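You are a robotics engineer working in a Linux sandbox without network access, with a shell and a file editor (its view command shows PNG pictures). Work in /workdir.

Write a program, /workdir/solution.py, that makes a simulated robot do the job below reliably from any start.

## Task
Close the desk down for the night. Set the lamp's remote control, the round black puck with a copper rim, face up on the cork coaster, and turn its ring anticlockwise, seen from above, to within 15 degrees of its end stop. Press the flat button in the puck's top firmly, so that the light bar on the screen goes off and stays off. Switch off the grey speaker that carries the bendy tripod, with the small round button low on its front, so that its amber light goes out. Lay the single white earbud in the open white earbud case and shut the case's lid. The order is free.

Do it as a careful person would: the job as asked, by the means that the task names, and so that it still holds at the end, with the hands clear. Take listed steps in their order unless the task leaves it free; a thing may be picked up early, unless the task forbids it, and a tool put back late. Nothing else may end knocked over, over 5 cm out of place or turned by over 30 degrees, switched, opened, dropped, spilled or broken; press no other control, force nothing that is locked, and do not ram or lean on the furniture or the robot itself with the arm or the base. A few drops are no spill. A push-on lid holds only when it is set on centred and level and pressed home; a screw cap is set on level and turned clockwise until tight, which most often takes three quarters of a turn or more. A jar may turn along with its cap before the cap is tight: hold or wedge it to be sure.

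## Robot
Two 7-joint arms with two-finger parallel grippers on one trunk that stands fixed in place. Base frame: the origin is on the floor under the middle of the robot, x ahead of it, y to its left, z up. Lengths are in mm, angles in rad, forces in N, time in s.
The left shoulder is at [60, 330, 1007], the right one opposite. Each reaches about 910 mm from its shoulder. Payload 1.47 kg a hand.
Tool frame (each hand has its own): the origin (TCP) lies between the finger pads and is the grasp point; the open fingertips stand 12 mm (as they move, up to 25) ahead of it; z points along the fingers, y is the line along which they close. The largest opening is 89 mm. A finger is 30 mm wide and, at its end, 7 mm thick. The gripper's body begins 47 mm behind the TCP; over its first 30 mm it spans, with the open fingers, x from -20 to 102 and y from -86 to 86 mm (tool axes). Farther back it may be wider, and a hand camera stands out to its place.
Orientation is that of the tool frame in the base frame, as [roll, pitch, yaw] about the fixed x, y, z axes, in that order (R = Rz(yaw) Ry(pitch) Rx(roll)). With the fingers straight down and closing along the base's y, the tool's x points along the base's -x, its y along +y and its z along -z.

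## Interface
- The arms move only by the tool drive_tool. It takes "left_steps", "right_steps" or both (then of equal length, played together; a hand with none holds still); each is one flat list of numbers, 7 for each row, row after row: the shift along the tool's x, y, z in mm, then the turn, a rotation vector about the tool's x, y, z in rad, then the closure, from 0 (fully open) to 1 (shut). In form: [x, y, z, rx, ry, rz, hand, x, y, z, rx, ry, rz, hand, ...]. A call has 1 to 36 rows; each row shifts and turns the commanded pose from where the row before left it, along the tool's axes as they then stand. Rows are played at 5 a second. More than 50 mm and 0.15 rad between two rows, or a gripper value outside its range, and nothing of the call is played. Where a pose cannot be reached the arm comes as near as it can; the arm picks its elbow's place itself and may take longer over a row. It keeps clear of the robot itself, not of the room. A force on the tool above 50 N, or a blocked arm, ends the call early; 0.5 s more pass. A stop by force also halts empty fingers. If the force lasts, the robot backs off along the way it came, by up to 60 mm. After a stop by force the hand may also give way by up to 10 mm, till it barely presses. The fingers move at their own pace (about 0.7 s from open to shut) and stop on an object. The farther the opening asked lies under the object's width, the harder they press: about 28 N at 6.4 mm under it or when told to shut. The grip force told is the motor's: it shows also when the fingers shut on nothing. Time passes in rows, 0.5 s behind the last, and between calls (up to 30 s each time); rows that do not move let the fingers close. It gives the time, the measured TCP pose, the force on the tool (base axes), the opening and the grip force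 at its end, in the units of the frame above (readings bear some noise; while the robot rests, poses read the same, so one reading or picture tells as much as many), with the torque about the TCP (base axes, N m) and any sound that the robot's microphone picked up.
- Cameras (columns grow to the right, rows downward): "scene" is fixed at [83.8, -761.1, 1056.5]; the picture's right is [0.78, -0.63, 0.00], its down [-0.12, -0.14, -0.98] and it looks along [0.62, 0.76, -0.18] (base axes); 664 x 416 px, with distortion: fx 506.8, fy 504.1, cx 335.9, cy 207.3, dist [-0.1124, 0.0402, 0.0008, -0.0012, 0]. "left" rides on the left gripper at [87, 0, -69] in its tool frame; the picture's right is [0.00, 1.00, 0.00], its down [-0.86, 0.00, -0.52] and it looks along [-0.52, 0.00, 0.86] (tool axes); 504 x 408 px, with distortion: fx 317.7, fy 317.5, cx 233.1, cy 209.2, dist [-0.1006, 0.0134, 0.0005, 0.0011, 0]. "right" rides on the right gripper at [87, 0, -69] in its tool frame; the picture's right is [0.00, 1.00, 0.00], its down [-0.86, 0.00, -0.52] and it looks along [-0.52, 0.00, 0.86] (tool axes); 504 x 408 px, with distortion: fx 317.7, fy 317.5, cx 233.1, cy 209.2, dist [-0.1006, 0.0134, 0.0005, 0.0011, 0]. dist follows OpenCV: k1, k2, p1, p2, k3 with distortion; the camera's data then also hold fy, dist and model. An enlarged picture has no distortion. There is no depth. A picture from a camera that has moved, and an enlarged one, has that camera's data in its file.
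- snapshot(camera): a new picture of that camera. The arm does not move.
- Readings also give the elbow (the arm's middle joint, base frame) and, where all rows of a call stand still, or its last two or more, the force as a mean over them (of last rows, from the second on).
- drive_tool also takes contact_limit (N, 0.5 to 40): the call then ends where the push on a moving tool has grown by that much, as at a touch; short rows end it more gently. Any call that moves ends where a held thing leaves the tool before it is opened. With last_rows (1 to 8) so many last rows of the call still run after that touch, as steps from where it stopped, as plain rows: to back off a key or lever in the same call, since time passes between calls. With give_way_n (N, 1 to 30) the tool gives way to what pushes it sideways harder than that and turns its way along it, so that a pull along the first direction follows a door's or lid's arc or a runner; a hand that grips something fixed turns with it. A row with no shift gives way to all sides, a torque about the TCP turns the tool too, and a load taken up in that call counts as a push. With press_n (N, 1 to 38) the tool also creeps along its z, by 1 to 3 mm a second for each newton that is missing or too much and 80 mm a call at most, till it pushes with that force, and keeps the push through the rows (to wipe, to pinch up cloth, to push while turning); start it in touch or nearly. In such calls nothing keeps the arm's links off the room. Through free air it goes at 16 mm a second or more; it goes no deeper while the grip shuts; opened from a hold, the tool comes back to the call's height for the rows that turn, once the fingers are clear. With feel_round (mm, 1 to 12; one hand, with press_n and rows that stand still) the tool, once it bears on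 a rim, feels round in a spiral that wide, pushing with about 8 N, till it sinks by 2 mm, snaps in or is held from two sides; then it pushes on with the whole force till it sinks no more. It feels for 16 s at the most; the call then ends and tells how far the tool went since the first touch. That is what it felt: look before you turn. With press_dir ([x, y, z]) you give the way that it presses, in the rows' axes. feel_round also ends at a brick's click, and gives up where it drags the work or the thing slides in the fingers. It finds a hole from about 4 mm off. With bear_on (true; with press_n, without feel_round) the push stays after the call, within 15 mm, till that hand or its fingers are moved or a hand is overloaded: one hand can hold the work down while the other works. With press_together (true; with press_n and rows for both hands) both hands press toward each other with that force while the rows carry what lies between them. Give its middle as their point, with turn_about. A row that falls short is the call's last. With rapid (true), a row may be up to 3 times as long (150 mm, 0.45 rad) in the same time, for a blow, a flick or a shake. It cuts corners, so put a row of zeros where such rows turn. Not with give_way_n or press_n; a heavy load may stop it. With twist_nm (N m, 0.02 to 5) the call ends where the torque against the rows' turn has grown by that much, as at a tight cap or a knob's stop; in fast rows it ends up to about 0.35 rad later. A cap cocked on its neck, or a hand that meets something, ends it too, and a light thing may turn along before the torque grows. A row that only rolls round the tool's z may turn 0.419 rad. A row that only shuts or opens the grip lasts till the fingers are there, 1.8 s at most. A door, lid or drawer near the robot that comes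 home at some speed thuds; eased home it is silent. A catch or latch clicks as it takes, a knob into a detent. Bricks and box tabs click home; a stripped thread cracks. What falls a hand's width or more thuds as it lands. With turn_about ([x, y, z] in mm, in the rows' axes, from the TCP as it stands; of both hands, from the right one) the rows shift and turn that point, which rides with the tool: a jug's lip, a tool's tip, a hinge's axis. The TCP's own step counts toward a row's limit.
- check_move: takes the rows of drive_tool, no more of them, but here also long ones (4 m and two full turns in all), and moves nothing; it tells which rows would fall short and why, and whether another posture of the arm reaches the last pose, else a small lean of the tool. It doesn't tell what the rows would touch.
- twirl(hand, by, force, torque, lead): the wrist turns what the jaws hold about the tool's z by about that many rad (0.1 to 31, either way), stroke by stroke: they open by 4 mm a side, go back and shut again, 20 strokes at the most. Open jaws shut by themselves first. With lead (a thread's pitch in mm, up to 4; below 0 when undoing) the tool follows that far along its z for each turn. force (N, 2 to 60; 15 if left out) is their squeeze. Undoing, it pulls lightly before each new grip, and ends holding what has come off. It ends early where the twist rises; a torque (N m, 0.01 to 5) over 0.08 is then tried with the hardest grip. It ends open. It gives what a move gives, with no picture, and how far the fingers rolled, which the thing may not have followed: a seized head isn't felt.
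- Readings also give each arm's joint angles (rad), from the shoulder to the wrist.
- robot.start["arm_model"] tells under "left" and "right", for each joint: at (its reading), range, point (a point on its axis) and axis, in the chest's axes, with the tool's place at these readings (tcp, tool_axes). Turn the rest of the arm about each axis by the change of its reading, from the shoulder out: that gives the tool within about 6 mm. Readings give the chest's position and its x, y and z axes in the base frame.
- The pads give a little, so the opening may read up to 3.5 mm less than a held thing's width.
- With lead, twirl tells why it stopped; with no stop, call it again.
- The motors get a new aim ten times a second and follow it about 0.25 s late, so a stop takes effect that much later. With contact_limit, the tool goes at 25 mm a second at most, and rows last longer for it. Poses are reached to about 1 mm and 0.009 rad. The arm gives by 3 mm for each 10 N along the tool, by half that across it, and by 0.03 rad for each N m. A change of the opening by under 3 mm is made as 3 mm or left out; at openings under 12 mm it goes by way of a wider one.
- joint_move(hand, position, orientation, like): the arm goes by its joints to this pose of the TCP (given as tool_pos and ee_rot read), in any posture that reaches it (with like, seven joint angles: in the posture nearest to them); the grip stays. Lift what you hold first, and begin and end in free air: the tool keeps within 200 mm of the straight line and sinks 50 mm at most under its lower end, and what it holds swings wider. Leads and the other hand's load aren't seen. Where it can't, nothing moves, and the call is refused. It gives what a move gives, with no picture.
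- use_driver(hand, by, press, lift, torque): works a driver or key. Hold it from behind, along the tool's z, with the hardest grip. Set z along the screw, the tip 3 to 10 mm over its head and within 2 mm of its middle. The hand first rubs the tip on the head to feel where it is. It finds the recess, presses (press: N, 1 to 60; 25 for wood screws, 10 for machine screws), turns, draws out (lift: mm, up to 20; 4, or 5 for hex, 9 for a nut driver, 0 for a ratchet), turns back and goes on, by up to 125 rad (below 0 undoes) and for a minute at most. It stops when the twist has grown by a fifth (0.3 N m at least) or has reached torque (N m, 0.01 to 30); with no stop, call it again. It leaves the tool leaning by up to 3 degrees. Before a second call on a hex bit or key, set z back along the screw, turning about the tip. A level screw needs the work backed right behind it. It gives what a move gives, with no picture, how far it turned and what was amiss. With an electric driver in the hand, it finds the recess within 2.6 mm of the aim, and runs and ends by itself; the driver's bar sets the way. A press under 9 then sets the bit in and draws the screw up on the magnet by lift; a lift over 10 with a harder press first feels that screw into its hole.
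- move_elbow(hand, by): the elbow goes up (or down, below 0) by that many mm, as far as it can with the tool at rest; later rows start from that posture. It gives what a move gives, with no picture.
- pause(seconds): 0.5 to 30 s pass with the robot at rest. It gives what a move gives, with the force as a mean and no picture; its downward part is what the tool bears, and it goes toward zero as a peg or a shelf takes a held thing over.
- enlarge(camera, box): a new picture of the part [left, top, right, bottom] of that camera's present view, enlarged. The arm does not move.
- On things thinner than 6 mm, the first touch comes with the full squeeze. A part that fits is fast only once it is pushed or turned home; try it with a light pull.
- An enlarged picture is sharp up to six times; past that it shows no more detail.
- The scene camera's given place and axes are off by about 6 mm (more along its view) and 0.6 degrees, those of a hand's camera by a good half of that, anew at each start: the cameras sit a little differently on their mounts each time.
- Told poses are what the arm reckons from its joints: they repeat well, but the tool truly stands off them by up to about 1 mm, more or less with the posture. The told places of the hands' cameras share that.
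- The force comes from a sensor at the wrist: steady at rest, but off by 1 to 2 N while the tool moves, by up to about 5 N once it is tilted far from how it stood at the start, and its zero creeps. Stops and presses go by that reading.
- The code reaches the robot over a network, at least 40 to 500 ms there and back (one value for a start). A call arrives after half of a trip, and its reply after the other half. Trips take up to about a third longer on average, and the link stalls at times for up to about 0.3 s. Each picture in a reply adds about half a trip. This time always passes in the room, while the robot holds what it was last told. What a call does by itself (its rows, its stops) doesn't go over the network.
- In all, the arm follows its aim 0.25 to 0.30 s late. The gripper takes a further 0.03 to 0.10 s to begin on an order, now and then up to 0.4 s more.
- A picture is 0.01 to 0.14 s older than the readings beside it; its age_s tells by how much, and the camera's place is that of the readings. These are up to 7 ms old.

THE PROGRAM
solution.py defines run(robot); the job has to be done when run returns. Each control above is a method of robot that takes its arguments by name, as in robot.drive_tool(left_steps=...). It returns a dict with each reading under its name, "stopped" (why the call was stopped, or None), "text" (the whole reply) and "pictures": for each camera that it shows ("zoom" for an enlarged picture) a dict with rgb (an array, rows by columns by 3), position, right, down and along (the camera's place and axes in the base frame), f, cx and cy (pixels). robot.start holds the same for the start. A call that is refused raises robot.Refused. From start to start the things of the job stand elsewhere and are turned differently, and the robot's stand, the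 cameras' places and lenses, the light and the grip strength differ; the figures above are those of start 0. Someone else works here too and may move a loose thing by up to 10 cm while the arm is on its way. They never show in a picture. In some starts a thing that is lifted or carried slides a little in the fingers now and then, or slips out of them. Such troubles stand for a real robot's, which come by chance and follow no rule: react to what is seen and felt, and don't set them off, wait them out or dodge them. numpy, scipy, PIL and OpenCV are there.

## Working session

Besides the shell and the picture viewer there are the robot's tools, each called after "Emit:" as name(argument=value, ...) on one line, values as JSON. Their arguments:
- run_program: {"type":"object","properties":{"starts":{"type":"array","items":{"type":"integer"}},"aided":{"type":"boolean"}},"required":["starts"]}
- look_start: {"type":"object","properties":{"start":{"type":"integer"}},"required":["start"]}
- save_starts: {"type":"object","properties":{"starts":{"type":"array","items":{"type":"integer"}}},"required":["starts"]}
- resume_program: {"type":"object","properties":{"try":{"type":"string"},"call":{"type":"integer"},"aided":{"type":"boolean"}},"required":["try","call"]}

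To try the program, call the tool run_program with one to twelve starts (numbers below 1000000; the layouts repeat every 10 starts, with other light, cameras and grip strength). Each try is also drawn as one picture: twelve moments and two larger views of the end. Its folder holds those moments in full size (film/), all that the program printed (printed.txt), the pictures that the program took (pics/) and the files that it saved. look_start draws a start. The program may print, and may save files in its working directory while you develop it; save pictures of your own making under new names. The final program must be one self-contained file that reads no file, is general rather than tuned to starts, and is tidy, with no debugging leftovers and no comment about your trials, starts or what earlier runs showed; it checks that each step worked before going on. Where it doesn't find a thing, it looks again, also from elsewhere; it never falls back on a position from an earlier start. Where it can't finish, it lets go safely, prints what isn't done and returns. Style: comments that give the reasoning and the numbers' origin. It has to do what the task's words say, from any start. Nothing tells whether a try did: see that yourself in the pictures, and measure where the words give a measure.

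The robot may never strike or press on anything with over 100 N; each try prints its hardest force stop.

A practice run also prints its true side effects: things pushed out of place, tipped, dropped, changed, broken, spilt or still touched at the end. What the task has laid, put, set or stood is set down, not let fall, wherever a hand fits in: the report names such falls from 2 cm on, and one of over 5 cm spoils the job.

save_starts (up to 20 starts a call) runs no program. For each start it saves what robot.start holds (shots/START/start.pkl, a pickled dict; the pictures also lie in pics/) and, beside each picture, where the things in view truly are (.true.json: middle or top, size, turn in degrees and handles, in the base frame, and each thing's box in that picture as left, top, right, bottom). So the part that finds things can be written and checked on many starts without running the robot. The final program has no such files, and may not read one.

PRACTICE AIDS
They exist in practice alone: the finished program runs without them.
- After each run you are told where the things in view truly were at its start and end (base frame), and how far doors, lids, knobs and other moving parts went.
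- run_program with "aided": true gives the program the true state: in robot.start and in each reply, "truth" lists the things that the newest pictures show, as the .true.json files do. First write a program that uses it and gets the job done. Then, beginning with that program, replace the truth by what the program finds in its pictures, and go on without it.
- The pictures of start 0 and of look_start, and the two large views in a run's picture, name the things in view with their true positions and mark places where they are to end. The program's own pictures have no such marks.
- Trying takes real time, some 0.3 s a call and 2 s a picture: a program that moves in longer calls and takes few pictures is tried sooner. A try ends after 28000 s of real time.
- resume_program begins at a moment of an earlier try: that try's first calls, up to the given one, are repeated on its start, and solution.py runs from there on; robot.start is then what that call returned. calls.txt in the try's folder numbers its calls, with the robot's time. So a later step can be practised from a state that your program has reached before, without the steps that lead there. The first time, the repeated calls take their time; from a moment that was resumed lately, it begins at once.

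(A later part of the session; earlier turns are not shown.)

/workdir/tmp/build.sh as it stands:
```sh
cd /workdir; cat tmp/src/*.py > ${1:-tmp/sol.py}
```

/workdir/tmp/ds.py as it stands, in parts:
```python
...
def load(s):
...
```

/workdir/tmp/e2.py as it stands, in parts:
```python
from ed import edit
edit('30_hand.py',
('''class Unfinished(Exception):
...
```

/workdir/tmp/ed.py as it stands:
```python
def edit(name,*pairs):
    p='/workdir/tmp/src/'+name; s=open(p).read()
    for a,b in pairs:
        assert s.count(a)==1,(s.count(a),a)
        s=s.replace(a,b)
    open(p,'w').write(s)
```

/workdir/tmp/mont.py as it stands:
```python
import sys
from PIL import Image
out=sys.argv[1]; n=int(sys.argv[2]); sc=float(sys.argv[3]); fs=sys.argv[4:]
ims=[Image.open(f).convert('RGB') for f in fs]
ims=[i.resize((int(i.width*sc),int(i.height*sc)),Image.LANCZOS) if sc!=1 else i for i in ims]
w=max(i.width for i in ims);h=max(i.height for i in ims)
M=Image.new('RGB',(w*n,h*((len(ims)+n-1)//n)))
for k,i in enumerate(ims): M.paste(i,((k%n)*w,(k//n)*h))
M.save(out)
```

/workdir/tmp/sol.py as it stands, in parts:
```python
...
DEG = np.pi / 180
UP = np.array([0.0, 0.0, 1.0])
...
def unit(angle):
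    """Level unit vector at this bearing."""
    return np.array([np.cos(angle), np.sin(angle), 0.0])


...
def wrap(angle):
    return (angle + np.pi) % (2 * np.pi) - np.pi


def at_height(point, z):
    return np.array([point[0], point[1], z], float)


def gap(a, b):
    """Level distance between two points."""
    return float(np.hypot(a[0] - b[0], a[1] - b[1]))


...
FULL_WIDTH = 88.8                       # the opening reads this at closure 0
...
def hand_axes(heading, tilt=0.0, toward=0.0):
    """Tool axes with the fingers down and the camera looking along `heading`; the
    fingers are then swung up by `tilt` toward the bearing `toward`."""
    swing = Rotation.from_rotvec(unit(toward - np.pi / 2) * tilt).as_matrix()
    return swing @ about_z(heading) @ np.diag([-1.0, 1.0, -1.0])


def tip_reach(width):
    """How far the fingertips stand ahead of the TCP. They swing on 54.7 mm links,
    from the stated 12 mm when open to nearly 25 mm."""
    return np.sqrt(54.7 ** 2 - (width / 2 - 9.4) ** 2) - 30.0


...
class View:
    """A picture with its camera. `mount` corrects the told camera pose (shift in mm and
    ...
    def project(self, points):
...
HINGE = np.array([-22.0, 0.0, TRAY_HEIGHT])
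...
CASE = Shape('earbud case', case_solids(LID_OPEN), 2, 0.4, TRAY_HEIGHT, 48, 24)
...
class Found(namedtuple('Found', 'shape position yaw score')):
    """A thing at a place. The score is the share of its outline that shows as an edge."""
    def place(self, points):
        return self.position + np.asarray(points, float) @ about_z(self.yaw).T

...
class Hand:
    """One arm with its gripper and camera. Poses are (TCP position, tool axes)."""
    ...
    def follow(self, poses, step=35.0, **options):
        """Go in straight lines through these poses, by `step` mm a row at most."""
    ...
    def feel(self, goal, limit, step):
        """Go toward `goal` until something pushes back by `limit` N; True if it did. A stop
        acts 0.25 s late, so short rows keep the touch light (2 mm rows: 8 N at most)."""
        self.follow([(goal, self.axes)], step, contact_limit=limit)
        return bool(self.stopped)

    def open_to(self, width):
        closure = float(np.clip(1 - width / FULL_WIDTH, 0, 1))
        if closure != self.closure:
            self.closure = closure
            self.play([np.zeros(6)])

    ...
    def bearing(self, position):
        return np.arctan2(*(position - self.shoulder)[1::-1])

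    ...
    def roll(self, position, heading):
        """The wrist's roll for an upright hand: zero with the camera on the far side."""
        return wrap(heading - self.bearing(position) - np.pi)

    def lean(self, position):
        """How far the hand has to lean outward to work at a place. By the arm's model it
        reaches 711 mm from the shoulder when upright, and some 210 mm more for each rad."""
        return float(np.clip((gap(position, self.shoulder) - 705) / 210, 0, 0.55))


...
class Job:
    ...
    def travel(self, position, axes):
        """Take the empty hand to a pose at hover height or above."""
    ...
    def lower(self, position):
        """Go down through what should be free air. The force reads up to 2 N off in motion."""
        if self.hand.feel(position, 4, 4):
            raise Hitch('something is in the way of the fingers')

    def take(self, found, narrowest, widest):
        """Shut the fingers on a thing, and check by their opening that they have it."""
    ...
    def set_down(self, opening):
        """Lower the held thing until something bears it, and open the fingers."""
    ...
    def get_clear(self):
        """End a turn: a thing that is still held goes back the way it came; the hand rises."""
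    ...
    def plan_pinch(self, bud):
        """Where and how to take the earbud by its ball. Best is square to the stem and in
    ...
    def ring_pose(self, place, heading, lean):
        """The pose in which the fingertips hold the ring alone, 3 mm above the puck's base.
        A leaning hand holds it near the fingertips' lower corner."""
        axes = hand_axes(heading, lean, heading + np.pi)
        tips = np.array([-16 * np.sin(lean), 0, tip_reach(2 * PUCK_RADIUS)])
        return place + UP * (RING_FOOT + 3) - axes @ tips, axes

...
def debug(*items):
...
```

View /workdir/tmp/m.png

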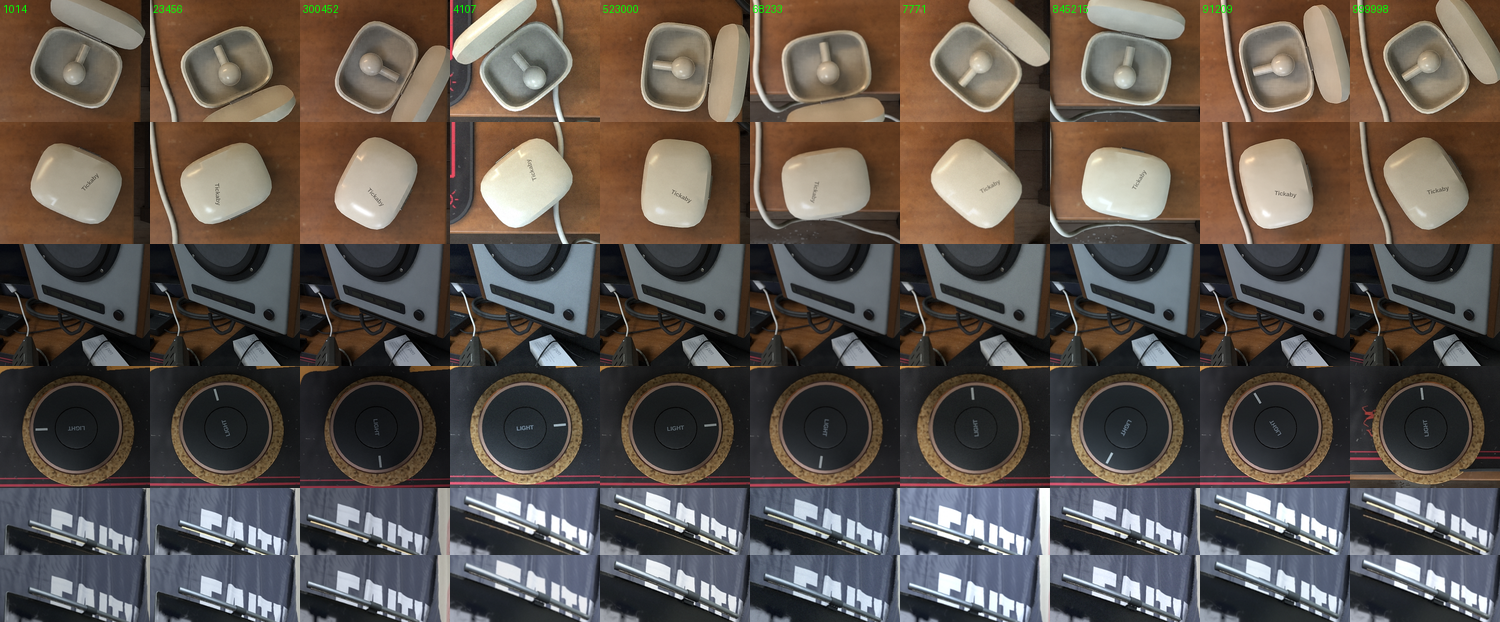

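```bash
cd /workdir; grep -B3 -A8 HITCH runs/016_start7771/debug.txt | cut -c1-130; grep -B2 -A8 HITCH runs/016_start845215/debug.txt | cut -c1-130; sed -n 46,70p runs/016_start1014/calls.txt | tr '\n' ';'; head -1 runs/016_start1014/debug.txt | cut -c1-60
cp solution.py tmp/good_v2.py
cat tmp/sol.py > tmp/test_lid.py; cat >> tmp/test_lid.py <<'E'


def run(robot):
    import pickle
    hand = Hand(robot, 'right')
    hand.closure = 1.0
    case = Found(CASE, np.array([695.8, -404.9, 759.3]), 156 * DEG, 1)
    axes = hand.axes
    turn = np.arctan2(-axes[1, 0], -axes[0, 0]) - case.yaw
    print('turn', wrap(turn) / DEG, hand.position)
    arc = [[-25, 0, 34]] + [34 * np.array([np.cos(a), 0, np.sin(a)]) for a in np.linspace(90, 30, 7) * DEG]
    path = case.place(HINGE + arc) + UP * tip_reach(0) - (15 * abs(np.cos(turn)) + 7 * abs(np.sin(turn))) * unit(case.yaw)
    scene = View(robot.snapshot(camera='scene')['pictures']['scene'])
    u, v = scene.project(case.position + UP * 25)
    box = [int(u - 55), int(v - 35), int(u + 55), int(v + 35)]
    hand.feel(path[0], 4, 4)
    robot.enlarge(camera='scene', box=box)
    for p in path[1:]:
        hand.follow([(p, axes)], 3)
        robot.enlarge(camera='scene', box=box)
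    hand.feel(path[-1] - UP * 14, 3, 1.5)
    robot.enlarge(camera='scene', box=box)
    hand.follow([(hand.position + UP * 40, axes)], 15)
    robot.enlarge(camera='scene', box=box)
E
```

```text
inspect [earbud case [ 689.5 -374.4  759. ] 139 s=0.99]
in tray [earbud [ 687.9 -373.5  762. ] 140 s=0.77] [16.12  7.69]
still there [earbud case [ 688.8 -373.2  759. ] 133 s=0.50] 1.39
HITCH the earbud case has moved
inspect [earbud case [ 689.5 -374.1  759. ] 139 s=0.99]
in tray [earbud [ 687.9 -373.3  762. ] 139 s=0.77] [16.09  7.82]
still there [earbud case [ 689.1 -372.5  759. ] 137 s=0.52] 1.67
lid True True 24.23
inspect [shut case [ 689.3 -374.   759. ] -41 s=0.97]
speaker [speaker [ 868.7 -367.7  919. ] -16 s=0.88] True
braced [-5.01  3.65  0.81]
pressed 3 True
in tray [earbud [ 575.4 -337.6  762.3] -11 s=0.86] [14.4   7.74]
still there [earbud case [ 575.6 -334.1  759.3] 174 s=0.38] 3.14
HITCH the earbud case has moved
inspect [earbud case [ 575.3 -337.2  759.3] 169 s=0.98]
in tray [earbud [ 575.3 -337.5  762.3] -11 s=0.86] [14.38  7.7 ]
still there [earbud case [ 574.  -345.2  759.3] -170 s=0.32] 8.12
lid True True 23.68
inspect [shut case [ 574.9 -337.1  759.3] 169 s=0.97]
speaker [speaker [ 817.6 -367.4  919.1] -16 s=0.89] True
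braced [-5.32  3.27  0.34]
pressed 4 True
46 96.8 s joint_move;47 98.1 s drive_tool;48 100.0 s drive_tool;49 100.4 s snapshot;50 101.8 s enlarge;51 104.9 s joint_move;52 106.6 s drive_tool;53 107.2 s snapshot;54 109.3 s drive_tool;55 111.7 s drive_tool;56 116.9 s drive_tool;57 119.5 s drive_tool;58 121.4 s drive_tool;59 123.0 s drive_tool;60 125.5 s joint_move;61 126.8 s drive_tool;62 128.6 s drive_tool;63 129.1 s snapshot;64 130.0 s enlarge;65 133.0 s joint_move;66 134.3 s drive_tool;67 135.9 s drive_tool;68 136.4 s snapshot;69 137.2 s enlarge;70 139.6 s drive_tool;survey 762.33 [earbud case [ 693.  -405.5  763.4] 157 s=0.98
```

```bash
cd /workdir; cp tmp/test_lid.py solution.py
```

```text
(no output)
```

Emit:
resume_program(try="016_start1014", call=54)

```text
start 1014: the program ran to its end; ended at 137 s after 21 calls; force stops 0; side effects: none; picture: runs/017_start1014/film.png
truly, at the start (base frame, mm): lamp controller middle [637.0, -160.0, 771.0], turned 94.0 degrees; coaster middle [670.0, -30.0, 766.0], turned -90.0 degrees; brightness ring middle [637.0, -160.0, 787.0], turned to 150.0 degrees (shut 0.0, open 180.0); lamp button middle [637.0, -160.0, 794.0], slid to -0.0 (shut 0.0, open 2.0); bench speaker power button middle [871.0, -418.0, 920.0], slid to -0.0 (shut 0.0, open 2.0); earbud middle [732.0, -262.0, 768.0], turned 61.0 degrees; earbud case middle [696.0, -407.0, 767.0], turned -113.0 degrees; earbud case lid middle [726.0, -420.0, 795.0], turned to 100.0 degrees (shut 0.0, open 105.0); charging cable middle [650.0, -442.0, 713.0]
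truly, at the end (base frame, mm): lamp controller middle [637.0, -160.0, 771.0], turned 94.0 degrees; coaster middle [670.0, -30.0, 766.0], turned -90.0 degrees; brightness ring middle [637.0, -160.0, 787.0], turned to 150.0 degrees (shut 0.0, open 180.0); lamp button middle [637.0, -160.0, 794.0], slid to -0.0 (shut 0.0, open 2.0); bench speaker power button middle [871.0, -418.0, 920.0], slid to -0.0 (shut 0.0, open 2.0); earbud case middle [701.0, -407.0, 767.0], turned -113.0 degrees; earbud case lid middle [701.0, -407.0, 780.0], turned to -0.0 degrees (shut 0.0, open 105.0); charging cable middle [650.0, -442.0, 713.0]; spare thin lead middle [901.0, -382.0, 780.0]; cable drawer middle [791.0, -317.0, 660.0], slid to 0.0 (shut 0.0, open 320.0); stylus box lid middle [923.0, -383.0, 795.0], turned to -0.0 degrees (shut 0.0, open 150.0); stylus box middle [923.0, -383.0, 783.0], turned -136.0 degrees; usb charger middle [888.0, -245.0, 778.0], turned -146.0 degrees; bench speaker stand middle [966.0, -384.0, 828.0], turned -107.0 degrees; floss pick middle [689.0, 460.0, 764.0], turned 146.0 degrees; keypad enter key middle [826.0, -146.0, 774.0], slid to -0.0 (shut 0.0, open 1.0)
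truly, parts that move: brightness ring turns from 0 (shut) to 180 (open) degrees: 150 at the start, 150 to 150 on the way, 150 at the end; lamp button slides from 0 (shut) to 2 (open) mm: -0 at the start, -0 to -0 on the way, -0 at the end; bench speaker power button slides from 0 (shut) to 2 (open) mm: -0 at the start, -0 to -0 on the way, -0 at the end; earbud case lid turns from 0 (shut) to 105 (open) degrees: 100 at the start, -0 to 100.1 on the way, -0 at the end; ctrl key slides from 0 (shut) to 1 (open) mm: -0 at the start, -0 to -0 on the way, -0 at the end; fn key slides from 0 (shut) to 1 (open) mm: -0 at the start, -0 to -0 on the way, -0 at the end; shift key slides from 0 (shut) to 1 (open) mm: -0 at the start, -0 to -0 on the way, -0 at the end; alt key slides from 0 (shut) to 1 (open) mm: -0 at the start, -0 to -0 on the way, -0 at the end
turn 90.11932955809702 [ 744.9 -426.3  852.3]
```

```bash
cd /workdir; cp tmp/good_v2.py solution.py; python3 tmp/mont.py tmp/m.png 5 0.45 $(ls runs/017_start1014/pics/*zoom.png | tail -10)
```

```text
(no output)
```

View /workdir/tmp/m.png

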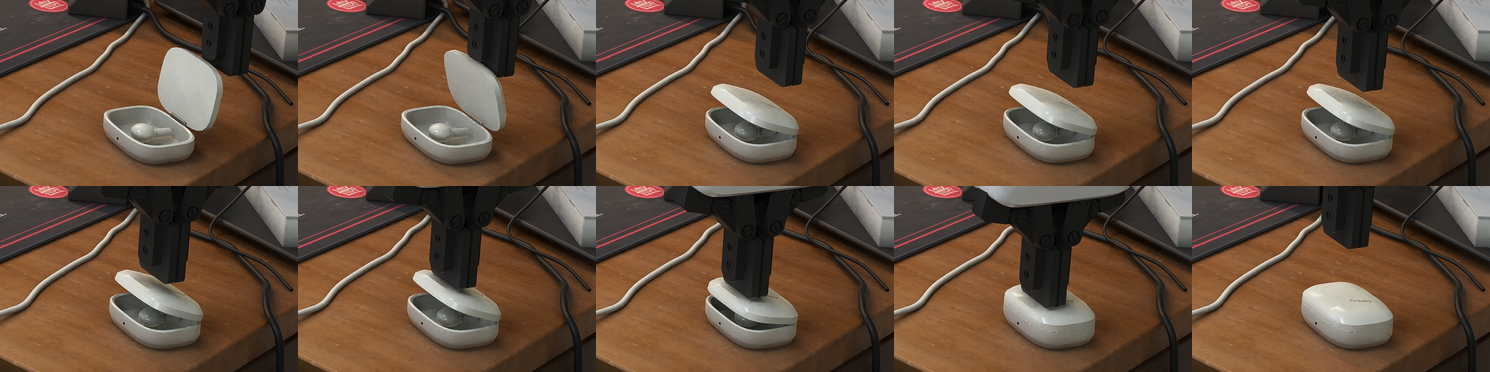

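```bash
cd /workdir/tmp; grep -h "^in tray" ../runs/016_*/debug.txt | cut -c1-90 | head -30; python3 - <<'E'
from ed import edit
edit('30_hand.py',('''        return float(np.clip((gap(position, self.shoulder) - 705) / 210, 0, 0.55))''',
'''        distance = gap(position, self.shoulder)
        return min((distance - 700) / 210, 0.55) if distance > 711 else 0.0'''))
E
cat > harness.py <<'E'


# ======== practice harness (never part of the solution) ========
Base = Job


class Job(Base):
    def survey(self):
        Base.survey(self)
        p = self.known['puck'].position
        self.todo = dict(next(v for k, v in SCEN.items() if gap(k, p) < 7))
        self.busy = False
        debug('SCENARIO', self.todo)
        return True

    def shove(self, name, d):
        hand, d = self.hand, np.array([*d, 0.0])
        debug('>>> moving', name, d)
        keep = dict(self.known)
        if name == 'earbud':
            bud = self.known[name]
            grip, h, o = self.plan_pinch(bud)
            Base.hover(self, grip, hand_axes(h), o, bud)
            self.lower(grip + UP * 10); hand.feel(grip - UP * 8, 2.5, 1.5); hand.follow([(hand.position + UP * 1.5, hand.axes)])
            self.take(bud, 4, 20)
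            Base.carry(self, [(grip + UP * 20, hand.axes), (grip + d + UP * 20, hand.axes)]); self.set_down(30)
        elif name == 'puck':
            puck = self.known[name]; h = hand.bearing(puck.position) + np.pi
            g, ax = self.ring_pose(puck.position, h, 0)
            Base.hover(self, g, ax, FULL_WIDTH, puck); self.lower(g); self.take(puck, 60, 80)
            Base.carry(self, [(g + UP * 12, ax), (g + d + UP * 12, ax)]); self.set_down(FULL_WIDTH)
        elif name == 'earbud case':
            case = self.known[name]
            g = case.place([4, 0, 4]) + UP * tip_reach(57)
            h = min((case.yaw, case.yaw + np.pi), key=lambda h: abs(hand.roll(g, h)))
            self.travel(at_height(g, self.mat + 95), hand_axes(h)); hand.open_to(80); self.lower(g); hand.open_to(52)
            hand.follow([(g + UP * 9, hand.axes), (g + d + UP * 9, hand.axes)], 10); self.set_down(75)
        else:
            c = self.known[name]; u = d / np.linalg.norm(d); b = hand.bearing(c.position)
            ax = hand_axes(np.arctan2(u[1], u[0]) + np.pi)
            if abs(hand.roll(c.position, np.arctan2(u[1], u[0]) + np.pi)) > 2: ax = hand_axes(np.arctan2(u[1], u[0]))
            g = c.position - u * 70 + UP * (tip_reach(20) + 2)
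            self.travel(at_height(g, self.mat + 95), ax); hand.open_to(20); self.lower(g)
            hand.follow([(g + d + u * 5, ax), (g + d, ax)], 6)
        self.load = None; self.known = keep
        self.get_clear()

    def hover(self, position, axes, opening, over):
        key = 'at ' + over.shape.name
        if self.todo.get(key):
            for name, d in self.todo.pop(key):
                self.shove(name, d)
        Base.hover(self, position, axes, opening, over)

    def carry(self, poses):
        key = 'slip ' + self.load.shape.name
        if key not in self.todo:
            return Base.carry(self, poses)
        hand, share, follow = self.hand, self.todo.pop(key), self.hand.follow

        def dropping(poses, *a, **k):
            hand.follow = follow
            if len(poses) == 2:
                poses = [poses[0], (poses[0][0] + share * (poses[1][0] - poses[0][0]), poses[1][1])]
            else:
                poses = poses[:int(len(poses) * share)]
            follow(poses, *a, **k)
            debug('>>> slip', hand.position)
            hand.open_to(hand.width + 10); hand.open_to(0); hand.stopped = 'left the tool'
        hand.follow = dropping
        Base.carry(self, poses)

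    def plan_release(self, case, ahead):
        return Base.plan_release(self, case, ahead + self.todo.pop('slide', 0) * np.sign(ahead))


E
cat > scen1.py <<'E'
SCEN = {
 (661, -82): {'at earbud': [('earbud', (20, -88))], 'slip earbud': 0.3, 'at puck': [('puck', (-15, -70))], 'slip puck': 0.72},
 (549, -165): {'at earbud': [('earbud', (30, 70))], 'slide': -9},
 (597, -123): {'at earbud': [('earbud case', (45, -10))], 'slip earbud': 0.97},
 (643, -187): {'at puck': [('coaster', (35, 45))], 'slide': -12},
}
E
sh build.sh; cat sol.py harness.py scen1.py > ../solution.py
```

```text
in tray [earbud [ 697.4 -406.   762.3] -23 s=0.85] [16.22  7.71]
in tray [earbud [ 694.5 -369.   763.2] 25 s=0.91] [15.69  7.3 ]
in tray [earbud [ 711.5 -354.   762.7] -118 s=0.88] [16.15  7.55]
in tray [earbud [ 506.8 -283.7  762.6] -151 s=0.54] [47.97  8.95]
in tray [earbud [ 531.4 -266.6  762.6] 41 s=0.87] [16.95  7.74]
in tray [earbud [ 628.  -352.2  762.8] 84 s=0.82] [16.06  7.49]
in tray [earbud [ 571.1 -331.   763. ] 9 s=0.87] [16.5   8.05]
in tray [earbud [ 687.9 -373.5  762. ] 140 s=0.77] [16.12  7.69]
in tray [earbud [ 687.9 -373.3  762. ] 139 s=0.77] [16.09  7.82]
in tray [earbud [ 575.4 -337.6  762.3] -11 s=0.86] [14.4   7.74]
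in tray [earbud [ 575.3 -337.5  762.3] -11 s=0.86] [14.38  7.7 ]
in tray [earbud [ 599.4 -298.9  762.3] 103 s=0.80] [16.66  7.57]
in tray [earbud [ 594.  -301.   762.4] 122 s=0.79] [17.67  8.94]
```

Emit:
run_program(starts=[42,49,43,46])

```text
start 42: the program ran to its end; ended at 424 s after 296 calls; force stops 0; side effects: none; picture: runs/018_start42/film.png
truly, at the start (base frame, mm): lamp controller middle [661.0, -82.0, 771.0], turned -180.0 degrees; coaster middle [670.0, 20.0, 766.0], turned -90.0 degrees; brightness ring middle [661.0, -82.0, 787.0], turned to 150.0 degrees (shut 0.0, open 180.0); lamp button middle [661.0, -82.0, 794.0], slid to -0.0 (shut 0.0, open 2.0); bench speaker power button middle [871.0, -368.0, 920.0], slid to -0.0 (shut 0.0, open 2.0); earbud middle [637.0, -194.0, 768.0], turned -6.0 degrees; earbud case middle [712.0, -351.0, 767.0], turned 152.0 degrees; earbud case lid middle [697.0, -380.0, 795.0], turned to 100.0 degrees (shut 0.0, open 105.0)
truly, at the end (base frame, mm): lamp controller middle [683.0, 23.0, 777.0], turned -179.0 degrees; coaster middle [678.0, 18.0, 766.0], turned -91.0 degrees; brightness ring middle [683.0, 23.0, 793.0], turned to 0.0 degrees (shut 0.0, open 180.0); lamp button middle [683.0, 23.0, 800.0], slid to -0.0 (shut 0.0, open 2.0); bench speaker power button middle [870.0, -367.0, 919.0], slid to -0.0 (shut 0.0, open 2.0); earbud case middle [713.0, -351.0, 767.0], turned 152.0 degrees; earbud case lid middle [713.0, -351.0, 780.0], turned to -0.0 degrees (shut 0.0, open 105.0); paper towel middle [640.0, 177.0, 768.0], its own corners [[570.0, 132.0, 760.0], [590.0, 118.0, 784.0], [688.0, 108.0, 768.0], [669.0, 105.0, 763.0]], 53% lying open; ctrl key middle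 [741.0, 283.0, 774.0], slid to -0.0 (shut 0.0, open 1.0); fn key middle [746.0, 258.0, 774.0], slid to -0.0 (shut 0.0, open 1.0); shift key middle [762.0, 280.0, 775.0], slid to -0.0 (shut 0.0, open 1.0); alt key middle [750.0, 235.0, 774.0], slid to -0.0 (shut 0.0, open 1.0); z key middle [768.0, 250.0, 775.0], slid to -0.0 (shut 0.0, open 1.0); caps key middle [781.0, 288.0, 776.0], slid to -0.0 (shut 0.0, open 1.0); x key middle [771.0, 232.0, 775.0], slid to -0.0 (shut 0.0, open 1.0); a key middle [786.0, 263.0, 776.0], slid to -0.0 (shut 0.0, open 1.0)
truly, parts that move: brightness ring turns from 0 (shut) to 180 (open) degrees: 150 at the start, -0 to 158.3 on the way, 0 at the end; lamp button slides from 0 (shut) to 2 (open) mm: -0 at the start, -0 to 2 on the way, -0 at the end; bench speaker power button slides from 0 (shut) to 2 (open) mm: -0 at the start, -0 to 1.5 on the way, -0 at the end; earbud case lid turns from 0 (shut) to 105 (open) degrees: 100 at the start, -0 to 100.1 on the way, -0 at the end; ctrl key slides from 0 (shut) to 1 (open) mm: -0 at the start, -0 to -0 on the way, -0 at the end; fn key slides from 0 (shut) to 1 (open) mm: -0 at the start, -0 to -0 on the way, -0 at the end; shift key slides from 0 (shut) to 1 (open) mm: -0 at the start, -0 to -0 on the way, -0 at the end; alt key slides from 0 (shut) to 1 (open) mm: -0 at the start, -0 to -0 on the way, -0 at the end
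The desk is closed down.

start 49: the program ran to its end; ended at 239 s after 189 calls; force stops 0; side effects: none; picture: runs/018_start49/film.png
truly, at the start (base frame, mm): lamp controller middle [549.0, -165.0, 771.0], turned 26.0 degrees; coaster middle [570.0, 20.0, 766.0], turned -90.0 degrees; brightness ring middle [549.0, -165.0, 787.0], turned to 150.0 degrees (shut 0.0, open 180.0); lamp button middle [549.0, -165.0, 794.0], slid to -0.0 (shut 0.0, open 2.0); bench speaker power button middle [770.0, -368.0, 920.0], slid to -0.0 (shut 0.0, open 2.0); earbud middle [535.0, -57.0, 768.0], turned -116.0 degrees; earbud case middle [601.0, -301.0, 767.0], turned -166.0 degrees; earbud case lid middle [609.0, -333.0, 795.0], turned to 100.0 degrees (shut 0.0, open 105.0); paper towel middle [540.0, 177.0, 768.0], its own corners [[470.0, 132.0, 760.0], [490.0, 118.0, 784.0], [588.0, 108.0, 768.0], [569.0, 105.0, 763.0]], 53% lying open; charging cable middle [550.0, -393.0, 713.0]
truly, at the end (base frame, mm): lamp controller middle [572.0, 22.0, 777.0], turned 30.0 degrees; coaster middle [571.0, 20.0, 766.0], turned -90.0 degrees; brightness ring middle [572.0, 22.0, 793.0], turned to 0.0 degrees (shut 0.0, open 180.0); lamp button middle [572.0, 22.0, 800.0], slid to -0.0 (shut 0.0, open 2.0); bench speaker power button middle [770.0, -367.0, 920.0], slid to -0.0 (shut 0.0, open 2.0); earbud case middle [601.0, -300.0, 767.0], turned -166.0 degrees; earbud case lid middle [601.0, -300.0, 780.0], turned to -0.0 degrees (shut 0.0, open 105.0); ctrl key middle [641.0, 283.0, 774.0], slid to -0.0 (shut 0.0, open 1.0); fn key middle [646.0, 258.0, 774.0], slid to -0.0 (shut 0.0, open 1.0); shift key middle [662.0, 280.0, 775.0], slid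 to -0.0 (shut 0.0, open 1.0); paper towel middle [540.0, 177.0, 768.0], its own corners [[470.0, 132.0, 760.0], [490.0, 118.0, 784.0], [588.0, 108.0, 768.0], [569.0, 105.0, 763.0]], 53% lying open; alt key middle [650.0, 235.0, 774.0], slid to -0.0 (shut 0.0, open 1.0); caps key middle [681.0, 288.0, 776.0], slid to -0.0 (shut 0.0, open 1.0); z key middle [668.0, 250.0, 775.0], slid to -0.0 (shut 0.0, open 1.0); a key middle [686.0, 263.0, 776.0], slid to -0.0 (shut 0.0, open 1.0); x key middle [671.0, 232.0, 775.0], slid to -0.0 (shut 0.0, open 1.0)
truly, parts that move: brightness ring turns from 0 (shut) to 180 (open) degrees: 150 at the start, -0 to 150 on the way, 0 at the end; lamp button slides from 0 (shut) to 2 (open) mm: -0 at the start, -0 to 2 on the way, -0 at the end; bench speaker power button slides from 0 (shut) to 2 (open) mm: -0 at the start, -0 to 1 on the way, -0 at the end; earbud case lid turns from 0 (shut) to 105 (open) degrees: 100 at the start, -0 to 100.1 on the way, -0 at the end; ctrl key slides from 0 (shut) to 1 (open) mm: -0 at the start, -0 to -0 on the way, -0 at the end; fn key slides from 0 (shut) to 1 (open) mm: -0 at the start, -0 to -0 on the way, -0 at the end; shift key slides from 0 (shut) to 1 (open) mm: -0 at the start, -0 to -0 on the way, -0 at the end; alt key slides from 0 (shut) to 1 (open) mm: -0 at the start, -0 to -0 on the way, -0 at the end
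The desk is closed down.

start 43: the program ran to its end; ended at 515 s after 437 calls; force stops 0; side effects: none; picture: runs/018_start43/film.png
truly, at the start (base frame, mm): lamp controller middle [597.0, -123.0, 771.0], turned 167.0 degrees; coaster middle [620.0, 20.0, 766.0], turned -90.0 degrees; brightness ring middle [597.0, -123.0, 787.0], turned to 150.0 degrees (shut 0.0, open 180.0); lamp button middle [597.0, -123.0, 794.0], slid to -0.0 (shut 0.0, open 2.0); bench speaker power button middle [821.0, -368.0, 920.0], slid to -0.0 (shut 0.0, open 2.0); earbud middle [658.0, -205.0, 768.0], turned 112.0 degrees; earbud case middle [569.0, -330.0, 767.0], turned 99.0 degrees; earbud case lid middle [537.0, -335.0, 795.0], turned to 100.0 degrees (shut 0.0, open 105.0); paper towel middle [590.0, 177.0, 768.0], its own corners [[520.0, 132.0, 760.0], [540.0, 118.0, 784.0], [638.0, 108.0, 768.0], [619.0, 105.0, 763.0]], 53% lying open; second ctrl key middle [738.0, 44.0, 774.0], slid to -0.0 (shut 0.0, open 1.0); left key middle [743.0, 17.0, 774.0], slid to -0.0 (shut 0.0, open 1.0); menu key middle [733.0, 72.0, 774.0], slid to -0.0 (shut 0.0, open 1.0); down key middle [747.0, -2.0, 774.0], slid to -0.0 (shut 0.0, open 1.0); second alt key middle [728.0, 97.0, 774.0], slid to -0.0 (shut 0.0, open 1.0); right key middle [751.0, -20.0, 774.0], slid to -0.0 (shut 0.0, open 1.0); keypad zero key middle [757.0, -52.0, 774.0], slid to -0.0 (shut 0.0, open 1.0)
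truly, at the end (base frame, mm): lamp controller middle [623.0, 22.0, 777.0], turned 171.0 degrees; coaster middle [621.0, 20.0, 766.0], turned -90.0 degrees; brightness ring middle [623.0, 22.0, 793.0], turned to 0.0 degrees (shut 0.0, open 180.0); lamp button middle [623.0, 22.0, 800.0], slid to -0.0 (shut 0.0, open 2.0); bench speaker power button middle [820.0, -367.0, 920.0], slid to -0.0 (shut 0.0, open 2.0); earbud middle [565.0, -331.0, 765.0], turned 108.0 degrees; earbud case middle [601.0, -353.0, 767.0], turned 128.0 degrees; earbud case lid middle [574.0, -374.0, 794.0], turned to 105.0 degrees (shut 0.0, open 105.0); paper towel middle [590.0, 177.0, 768.0], its own corners [[520.0, 132.0, 760.0], [540.0, 118.0, 784.0], [638.0, 108.0, 768.0], [619.0, 105.0, 763.0]], 53% lying open; ctrl key middle [691.0, 283.0, 774.0], slid to -0.0 (shut 0.0, open 1.0); fn key middle [696.0, 258.0, 774.0], slid to -0.0 (shut 0.0, open 1.0); shift key middle [712.0, 280.0, 775.0], slid to -0.0 (shut 0.0, open 1.0); alt key middle [700.0, 235.0, 774.0], slid to -0.0 (shut 0.0, open 1.0); z key middle [718.0, 250.0, 775.0], slid to -0.0 (shut 0.0, open 1.0); caps key middle [731.0, 288.0, 776.0], slid to -0.0 (shut 0.0, open 1.0); floss pick middle [639.0, 510.0, 764.0], turned 146.0 degrees
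truly, parts that move: brightness ring turns from 0 (shut) to 180 (open) degrees: 150 at the start, -0 to 150.2 on the way, 0 at the end; lamp button slides from 0 (shut) to 2 (open) mm: -0 at the start, -0 to 2 on the way, -0 at the end; bench speaker power button slides from 0 (shut) to 2 (open) mm: -0 at the start, -0 to 1.8 on the way, -0 at the end; earbud case lid turns from 0 (shut) to 105 (open) degrees: 100 at the start, 100 to 105 on the way, 105 at the end; second ctrl key slides from 0 (shut) to 1 (open) mm: -0 at the start, -0 to -0 on the way, -0 at the end; left key slides from 0 (shut) to 1 (open) mm: -0 at the start, -0 to -0 on the way, -0 at the end; menu key slides from 0 (shut) to 1 (open) mm: -0 at the start, -0 to -0 on the way, -0 at the end; down key slides from 0 (shut) to 1 (open) mm: -0 at the start, -0 to -0 on the way, -0 at the end
Not done: the earbud in its shut case (the earbud case was not found).

start 46: the program ran to its end; ended at 561 s after 421 calls; force stops 0; side effects: coaster was pushed out of place; picture: runs/018_start46/film.png
truly, at the start (base frame, mm): lamp controller middle [643.0, -187.0, 771.0], turned 13.0 degrees; coaster middle [670.0, -30.0, 766.0], turned -90.0 degrees; brightness ring middle [643.0, -187.0, 787.0], turned to 150.0 degrees (shut 0.0, open 180.0); lamp button middle [643.0, -187.0, 794.0], slid to -0.0 (shut 0.0, open 2.0); bench speaker power button middle [871.0, -418.0, 920.0], slid to -0.0 (shut 0.0, open 2.0); earbud middle [726.0, -228.0, 768.0], turned 162.0 degrees; earbud case middle [694.0, -369.0, 767.0], turned 114.0 degrees; earbud case lid middle [664.0, -383.0, 795.0], turned to 100.0 degrees (shut 0.0, open 105.0); charging cable middle [650.0, -443.0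, 713.0]; paper towel middle [640.0, 127.0, 768.0], its own corners [[570.0, 82.0, 760.0], [590.0, 68.0, 784.0], [688.0, 58.0, 768.0], [669.0, 55.0, 763.0]], 53% lying open
truly, at the end (base frame, mm): lamp controller middle [707.0, 19.0, 777.0], turned 16.0 degrees; coaster middle [705.0, 15.0, 766.0], turned -90.0 degrees; brightness ring middle [707.0, 19.0, 793.0], turned to 0.0 degrees (shut 0.0, open 180.0); lamp button middle [707.0, 19.0, 800.0], slid to -0.0 (shut 0.0, open 2.0); bench speaker power button middle [870.0, -417.0, 920.0], slid to -0.0 (shut 0.0, open 2.0); earbud case middle [694.0, -369.0, 767.0], turned 115.0 degrees; earbud case lid middle [694.0, -369.0, 782.0], turned to 5.5 degrees (shut 0.0, open 105.0); floss pick middle [689.0, 460.0, 764.0], turned 146.0 degrees; paper towel middle [640.0, 127.0, 768.0], its own corners [[570.0, 82.0, 760.0], [590.0, 68.0, 784.0], [687.0, 58.0, 771.0], [669.0, 55.0, 763.0]], 53% lying open; ctrl key middle [741.0, 233.0, 774.0], slid to -0.0 (shut 0.0, open 1.0); floss pick middle [706.0, 492.0, 764.0], turned 148.0 degrees; fn key middle [746.0, 208.0, 774.0], slid to -0.0 (shut 0.0, open 1.0); shift key middle [762.0, 230.0, 775.0], slid to -0.0 (shut 0.0, open 1.0); alt key middle [750.0, 185.0, 774.0], slid to -0.0 (shut 0.0, open 1.0); caps key middle [781.0, 238.0, 776.0], slid to -0.0 (shut 0.0, open 1.0); cable cover middle [798.0, 393.0, 778.0], turned -95.0 degrees
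truly, parts that move: brightness ring turns from 0 (shut) to 180 (open) degrees: 150 at the start, -0 to 150 on the way, 0 at the end; lamp button slides from 0 (shut) to 2 (open) mm: -0 at the start, -0 to 2 on the way, -0 at the end; bench speaker power button slides from 0 (shut) to 2 (open) mm: -0 at the start, -0 to 1.7 on the way, -0 at the end; earbud case lid turns from 0 (shut) to 105 (open) degrees: 100 at the start, 5 to 100.1 on the way, 5.5 at the end; ctrl key slides from 0 (shut) to 1 (open) mm: -0 at the start, -0 to -0 on the way, -0 at the end; fn key slides from 0 (shut) to 1 (open) mm: -0 at the start, -0 to -0 on the way, -0 at the end; shift key slides from 0 (shut) to 1 (open) mm: -0 at the start, -0 to -0 on the way, -0 at the end; alt key slides from 0 (shut) to 1 (open) mm: -0 at the start, -0 to -0 on the way, -0 at the end
Not done: the earbud in its shut case (the earbud case was not found).
```

```bash
cd /workdir; cp tmp/good_v2.py solution.py; for s in 42 49 43 46; do echo "== $s"; sed -n '3,$p' runs/018_start$s/debug.txt | grep -v -E "^(speaker|braced|pressed|streak|button|route|take|carried)" | sed -E 's/stopped in row.*/touch/; s/ +/ /g; s/earbud case/case/' | uniq | cut -c1-75 | head -$( [ $s = 42 ] && echo 44 || echo 24); done; grep -E "ring travel|take puck" runs/018_start46/debug.txt
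```

```text
== 42
inspect [case [ 712.6 -351.4 760.4] 62 s=0.97]
inspect [earbud [ 637.8 -193.3 763.4] -96 s=0.98]
>>> moving earbud [ 20. -88. 0.]
still there [earbud [ 637.9 -193.3 763.4] -96 s=0.99] 0.11
set down [ 658.4 -278.5 789.9] 13.9 touch
still there [earbud [ 638.1 -197.1 763.4] -73 s=0.31] 3.81
HITCH the earbud has moved
inspect [case [ 712.6 -351.4 760.4] 62 s=0.97]
inspect [earbud [ 658.2 -279.4 763.4] -96 s=0.95]
still there [earbud [ 657.8 -279.5 763.4] -97 s=0.96] 0.39
>>> slip [ 667.5 -288.8 809.8]
HITCH the earbud slipped or met something on the way
inspect [case [ 712.4 -351.5 760.4] 62 s=0.97]
inspect [earbud [ 664.9 -290.4 763.4] -121 s=0.90]
still there [earbud [ 664.9 -289.1 763.4] -119 s=0.86] 1.39
set down [ 713.2 -350.8 794.4] 14.4 touch
inspect [case [ 712.8 -351.6 760.4] 62 s=0.97]
in tray [earbud [ 712.1 -353.8 763.4] -118 s=0.85] [16.65 7.8 ]
still there [case [ 712.2 -350.1 760.4] 62 s=0.80] 1.6
lid True True 23.66
inspect [shut case [ 714.2 -351.3 760.4] -118 s=0.98]
inspect [puck [661.8 -81.8 763.4] 0 s=0.97]
inspect [coaster [670.7 20.4 763.4] 0 s=0.95]
>>> moving puck [-15. -70. 0.]
still there [puck [662.1 -81.6 763.4] 0 s=0.94] 0.39
set down [ 646.9 -151.4 800.2] 72.5 touch
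still there [puck [665.9 -82.6 763.4] 0 s=0.18] 4.18
HITCH the puck has moved
inspect [puck [ 647.9 -150.9 763.4] 0 s=0.97]
inspect [coaster [670.7 20.5 763.4] 0 s=0.94]
still there [puck [ 648.1 -151.1 763.4] 0 s=0.94] 0.28
>>> slip [664.5 -27.2 824.8]
HITCH the puck slipped or met something on the way
inspect [puck [665. -48.6 763.4] 0 s=0.93]
inspect [coaster [673.1 17.2 763.4] 0 s=0.93]
still there [puck [662.9 -48.8 763.4] 0 s=0.66] 2.19
set down [672.9 17.6 805.4] 73.6 touch
inspect [puck [679.3 19.9 769.4] 0 s=0.97]
inspect [coaster [676.2 18.3 763.4] 0 s=0.91]
inspect [puck [679.2 19.8 769.4] 0 s=0.97]
ring travel 158.72
still there [puck [679.9 19.8 769.4] 0 s=0.90] 0.72
inspect [puck [680.4 21. 769.4] 0 s=0.97]
ring travel 98.08
== 49
inspect [case [ 600.3 -301.4 759.5] 104 s=0.99]
inspect [earbud [534.9 -57.8 762.5] 155 s=0.99]
>>> moving earbud [30. 70. 0.]
still there [earbud [534.6 -57.6 762.5] 155 s=0.99] 0.31
set down [566.6 10.6 794.4] 14.0 touch
still there [earbud [535.9 -59. 762.5] 164 s=0.09] 1.53
HITCH the earbud has moved
inspect [case [ 600.4 -301.4 759.5] 104 s=0.99]
inspect [earbud [563.9 11.2 768.5] 155 s=0.95]
still there [earbud [563.8 11.7 768.5] 154 s=0.92] 0.52
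set down [ 600.8 -302.6 789.6] 14.0 touch
inspect [case [ 600.5 -301.4 759.5] 104 s=0.99]
in tray [earbud [ 598.3 -299.8 762.5] 104 s=0.80] [16.36 9.05]
still there [case [ 599.6 -301.1 759.5] 102 s=0.74] 0.94
lid True True 23.48
inspect [shut case [ 600.6 -300.6 759.5] 104 s=0.97]
inspect [puck [ 548.5 -165.4 762.5] 0 s=0.98]
inspect [coaster [569.6 19.7 762.5] 0 s=0.96]
still there [puck [ 548.8 -165.6 762.5] 0 s=0.94] 0.29
set down [569.1 19.5 804.3] 72.8 touch
inspect [puck [570. 19.8 768.5] 0 s=0.97]
inspect [coaster [569.5 19.8 762.5] 0 s=0.91]
inspect [puck [570.1 19.7 768.5] 0 s=0.97]
ring travel 150.08
== 43
inspect [case [ 568.3 -330.4 760.2] 9 s=0.93]
inspect [earbud [ 657.2 -205.4 763.2] 22 s=0.99]
>>> moving case [ 45. -10. 0.]
set down [ 617.4 -340.2 785.4] 55.2 touch
still there [earbud [ 656.8 -205. 763.2] 23 s=0.99] 0.57
>>> slip [ 567.2 -330.5 810.2]
HITCH the earbud slipped or met something on the way
inspect [case [ 600.7 -352.8 760.2] 38 s=0.71]
inspect [case [ 600.4 -353. 760.2] 39 s=0.69]
inspect [case [ 600.8 -353. 760.2] 39 s=0.69]
HITCH the case was not found
inspect [case [ 600.5 -352.9 760.2] 38 s=0.71]
inspect [case [ 600.5 -352.8 760.2] 39 s=0.69]
inspect [case [ 600.5 -353. 760.2] 39 s=0.69]
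HITCH the case was not found
inspect [case [ 600.5 -352.7 760.2] 38 s=0.71]
inspect [case [ 600.5 -352.7 760.2] 39 s=0.69]
inspect [case [ 600.5 -353. 760.2] 39 s=0.69]
HITCH the case was not found
inspect [case [ 600.5 -353.2 760.2] 38 s=0.71]
inspect [case [ 600.7 -353. 760.2] 39 s=0.69]
inspect [case [ 600.6 -353.1 760.2] 39 s=0.69]
HITCH the case was not found
inspect [case [ 600.7 -353. 760.2] 38 s=0.71]
== 46
inspect [case [ 693.7 -369.3 760. ] 25 s=0.95]
inspect [earbud [ 725.5 -228.3 763. ] 71 s=0.96]
still there [earbud [ 725.5 -229. 763. ] 71 s=0.97] 0.78
set down [ 703.5 -368.3 799.4] 14.0 touch
inspect [case [ 693.5 -369. 760. ] 25 s=0.95]
in tray [earbud [ 704.1 -370.9 763. ] -2 s=0.67] [22.9 14.91]
inspect [earbud [ 704.6 -370.9 763. ] -2 s=0.44]
inspect [earbud [ 818.1 -156.4 763. ] -3 s=0.55]
inspect [earbud [ 703.9 -371. 763. ] -3 s=0.43]
inspect [earbud [ 818.2 -156.5 763. ] -2 s=0.55]
inspect [earbud [ 818.4 -156.3 763. ] -2 s=0.56]
inspect [earbud [ 704.5 -370.9 763. ] -1 s=0.43]
inspect [earbud [ 818.2 -157.8 763. ] -5 s=0.52]
inspect [earbud [ 818.5 -156.6 763. ] -2 s=0.55]
inspect [earbud [ 818.2 -156.4 763. ] -2 s=0.55]
HITCH the earbud was not found
inspect [case [ 694. -368.9 760. ] 25 s=0.95]
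in tray [earbud [ 702.7 -371.1 763. ] -2 s=0.74] [21.02 14.57]
still there [case [ 693.5 -368.8 760. ] 25 s=0.83] 0.53
lid False True 25.7
inspect [case [ 932. -382.1 760. ] -129 s=0.51]
HITCH the case was not found
inspect [case [ 906.1 -413.4 760. ] -40 s=0.48]
HITCH the case was not found
take puck 72.5 [ 642.6 -187.4  799.8]
take puck 72.5 [ 640.4 -183.8  800.4]
ring travel 149.58
take puck 72.5 [702.7  13.9 805.8]
ring travel 88.36
take puck 72.8 [706.1  15.3 806.1]
ring travel 26.95
take puck 72.5 [704.8  16.6 805.4]
ring travel 0.37
ring travel 0.33
```

```bash
cd /workdir; A=($(ls runs/018_start43/pics/*zoom.png)); B=($(ls runs/018_start46/pics/*zoom.png)); python3 tmp/mont.py tmp/m.png 4 0.62 ${A[0]} ${A[2]} ${B[2]} ${B[12]}
```

```text
(no output)
```

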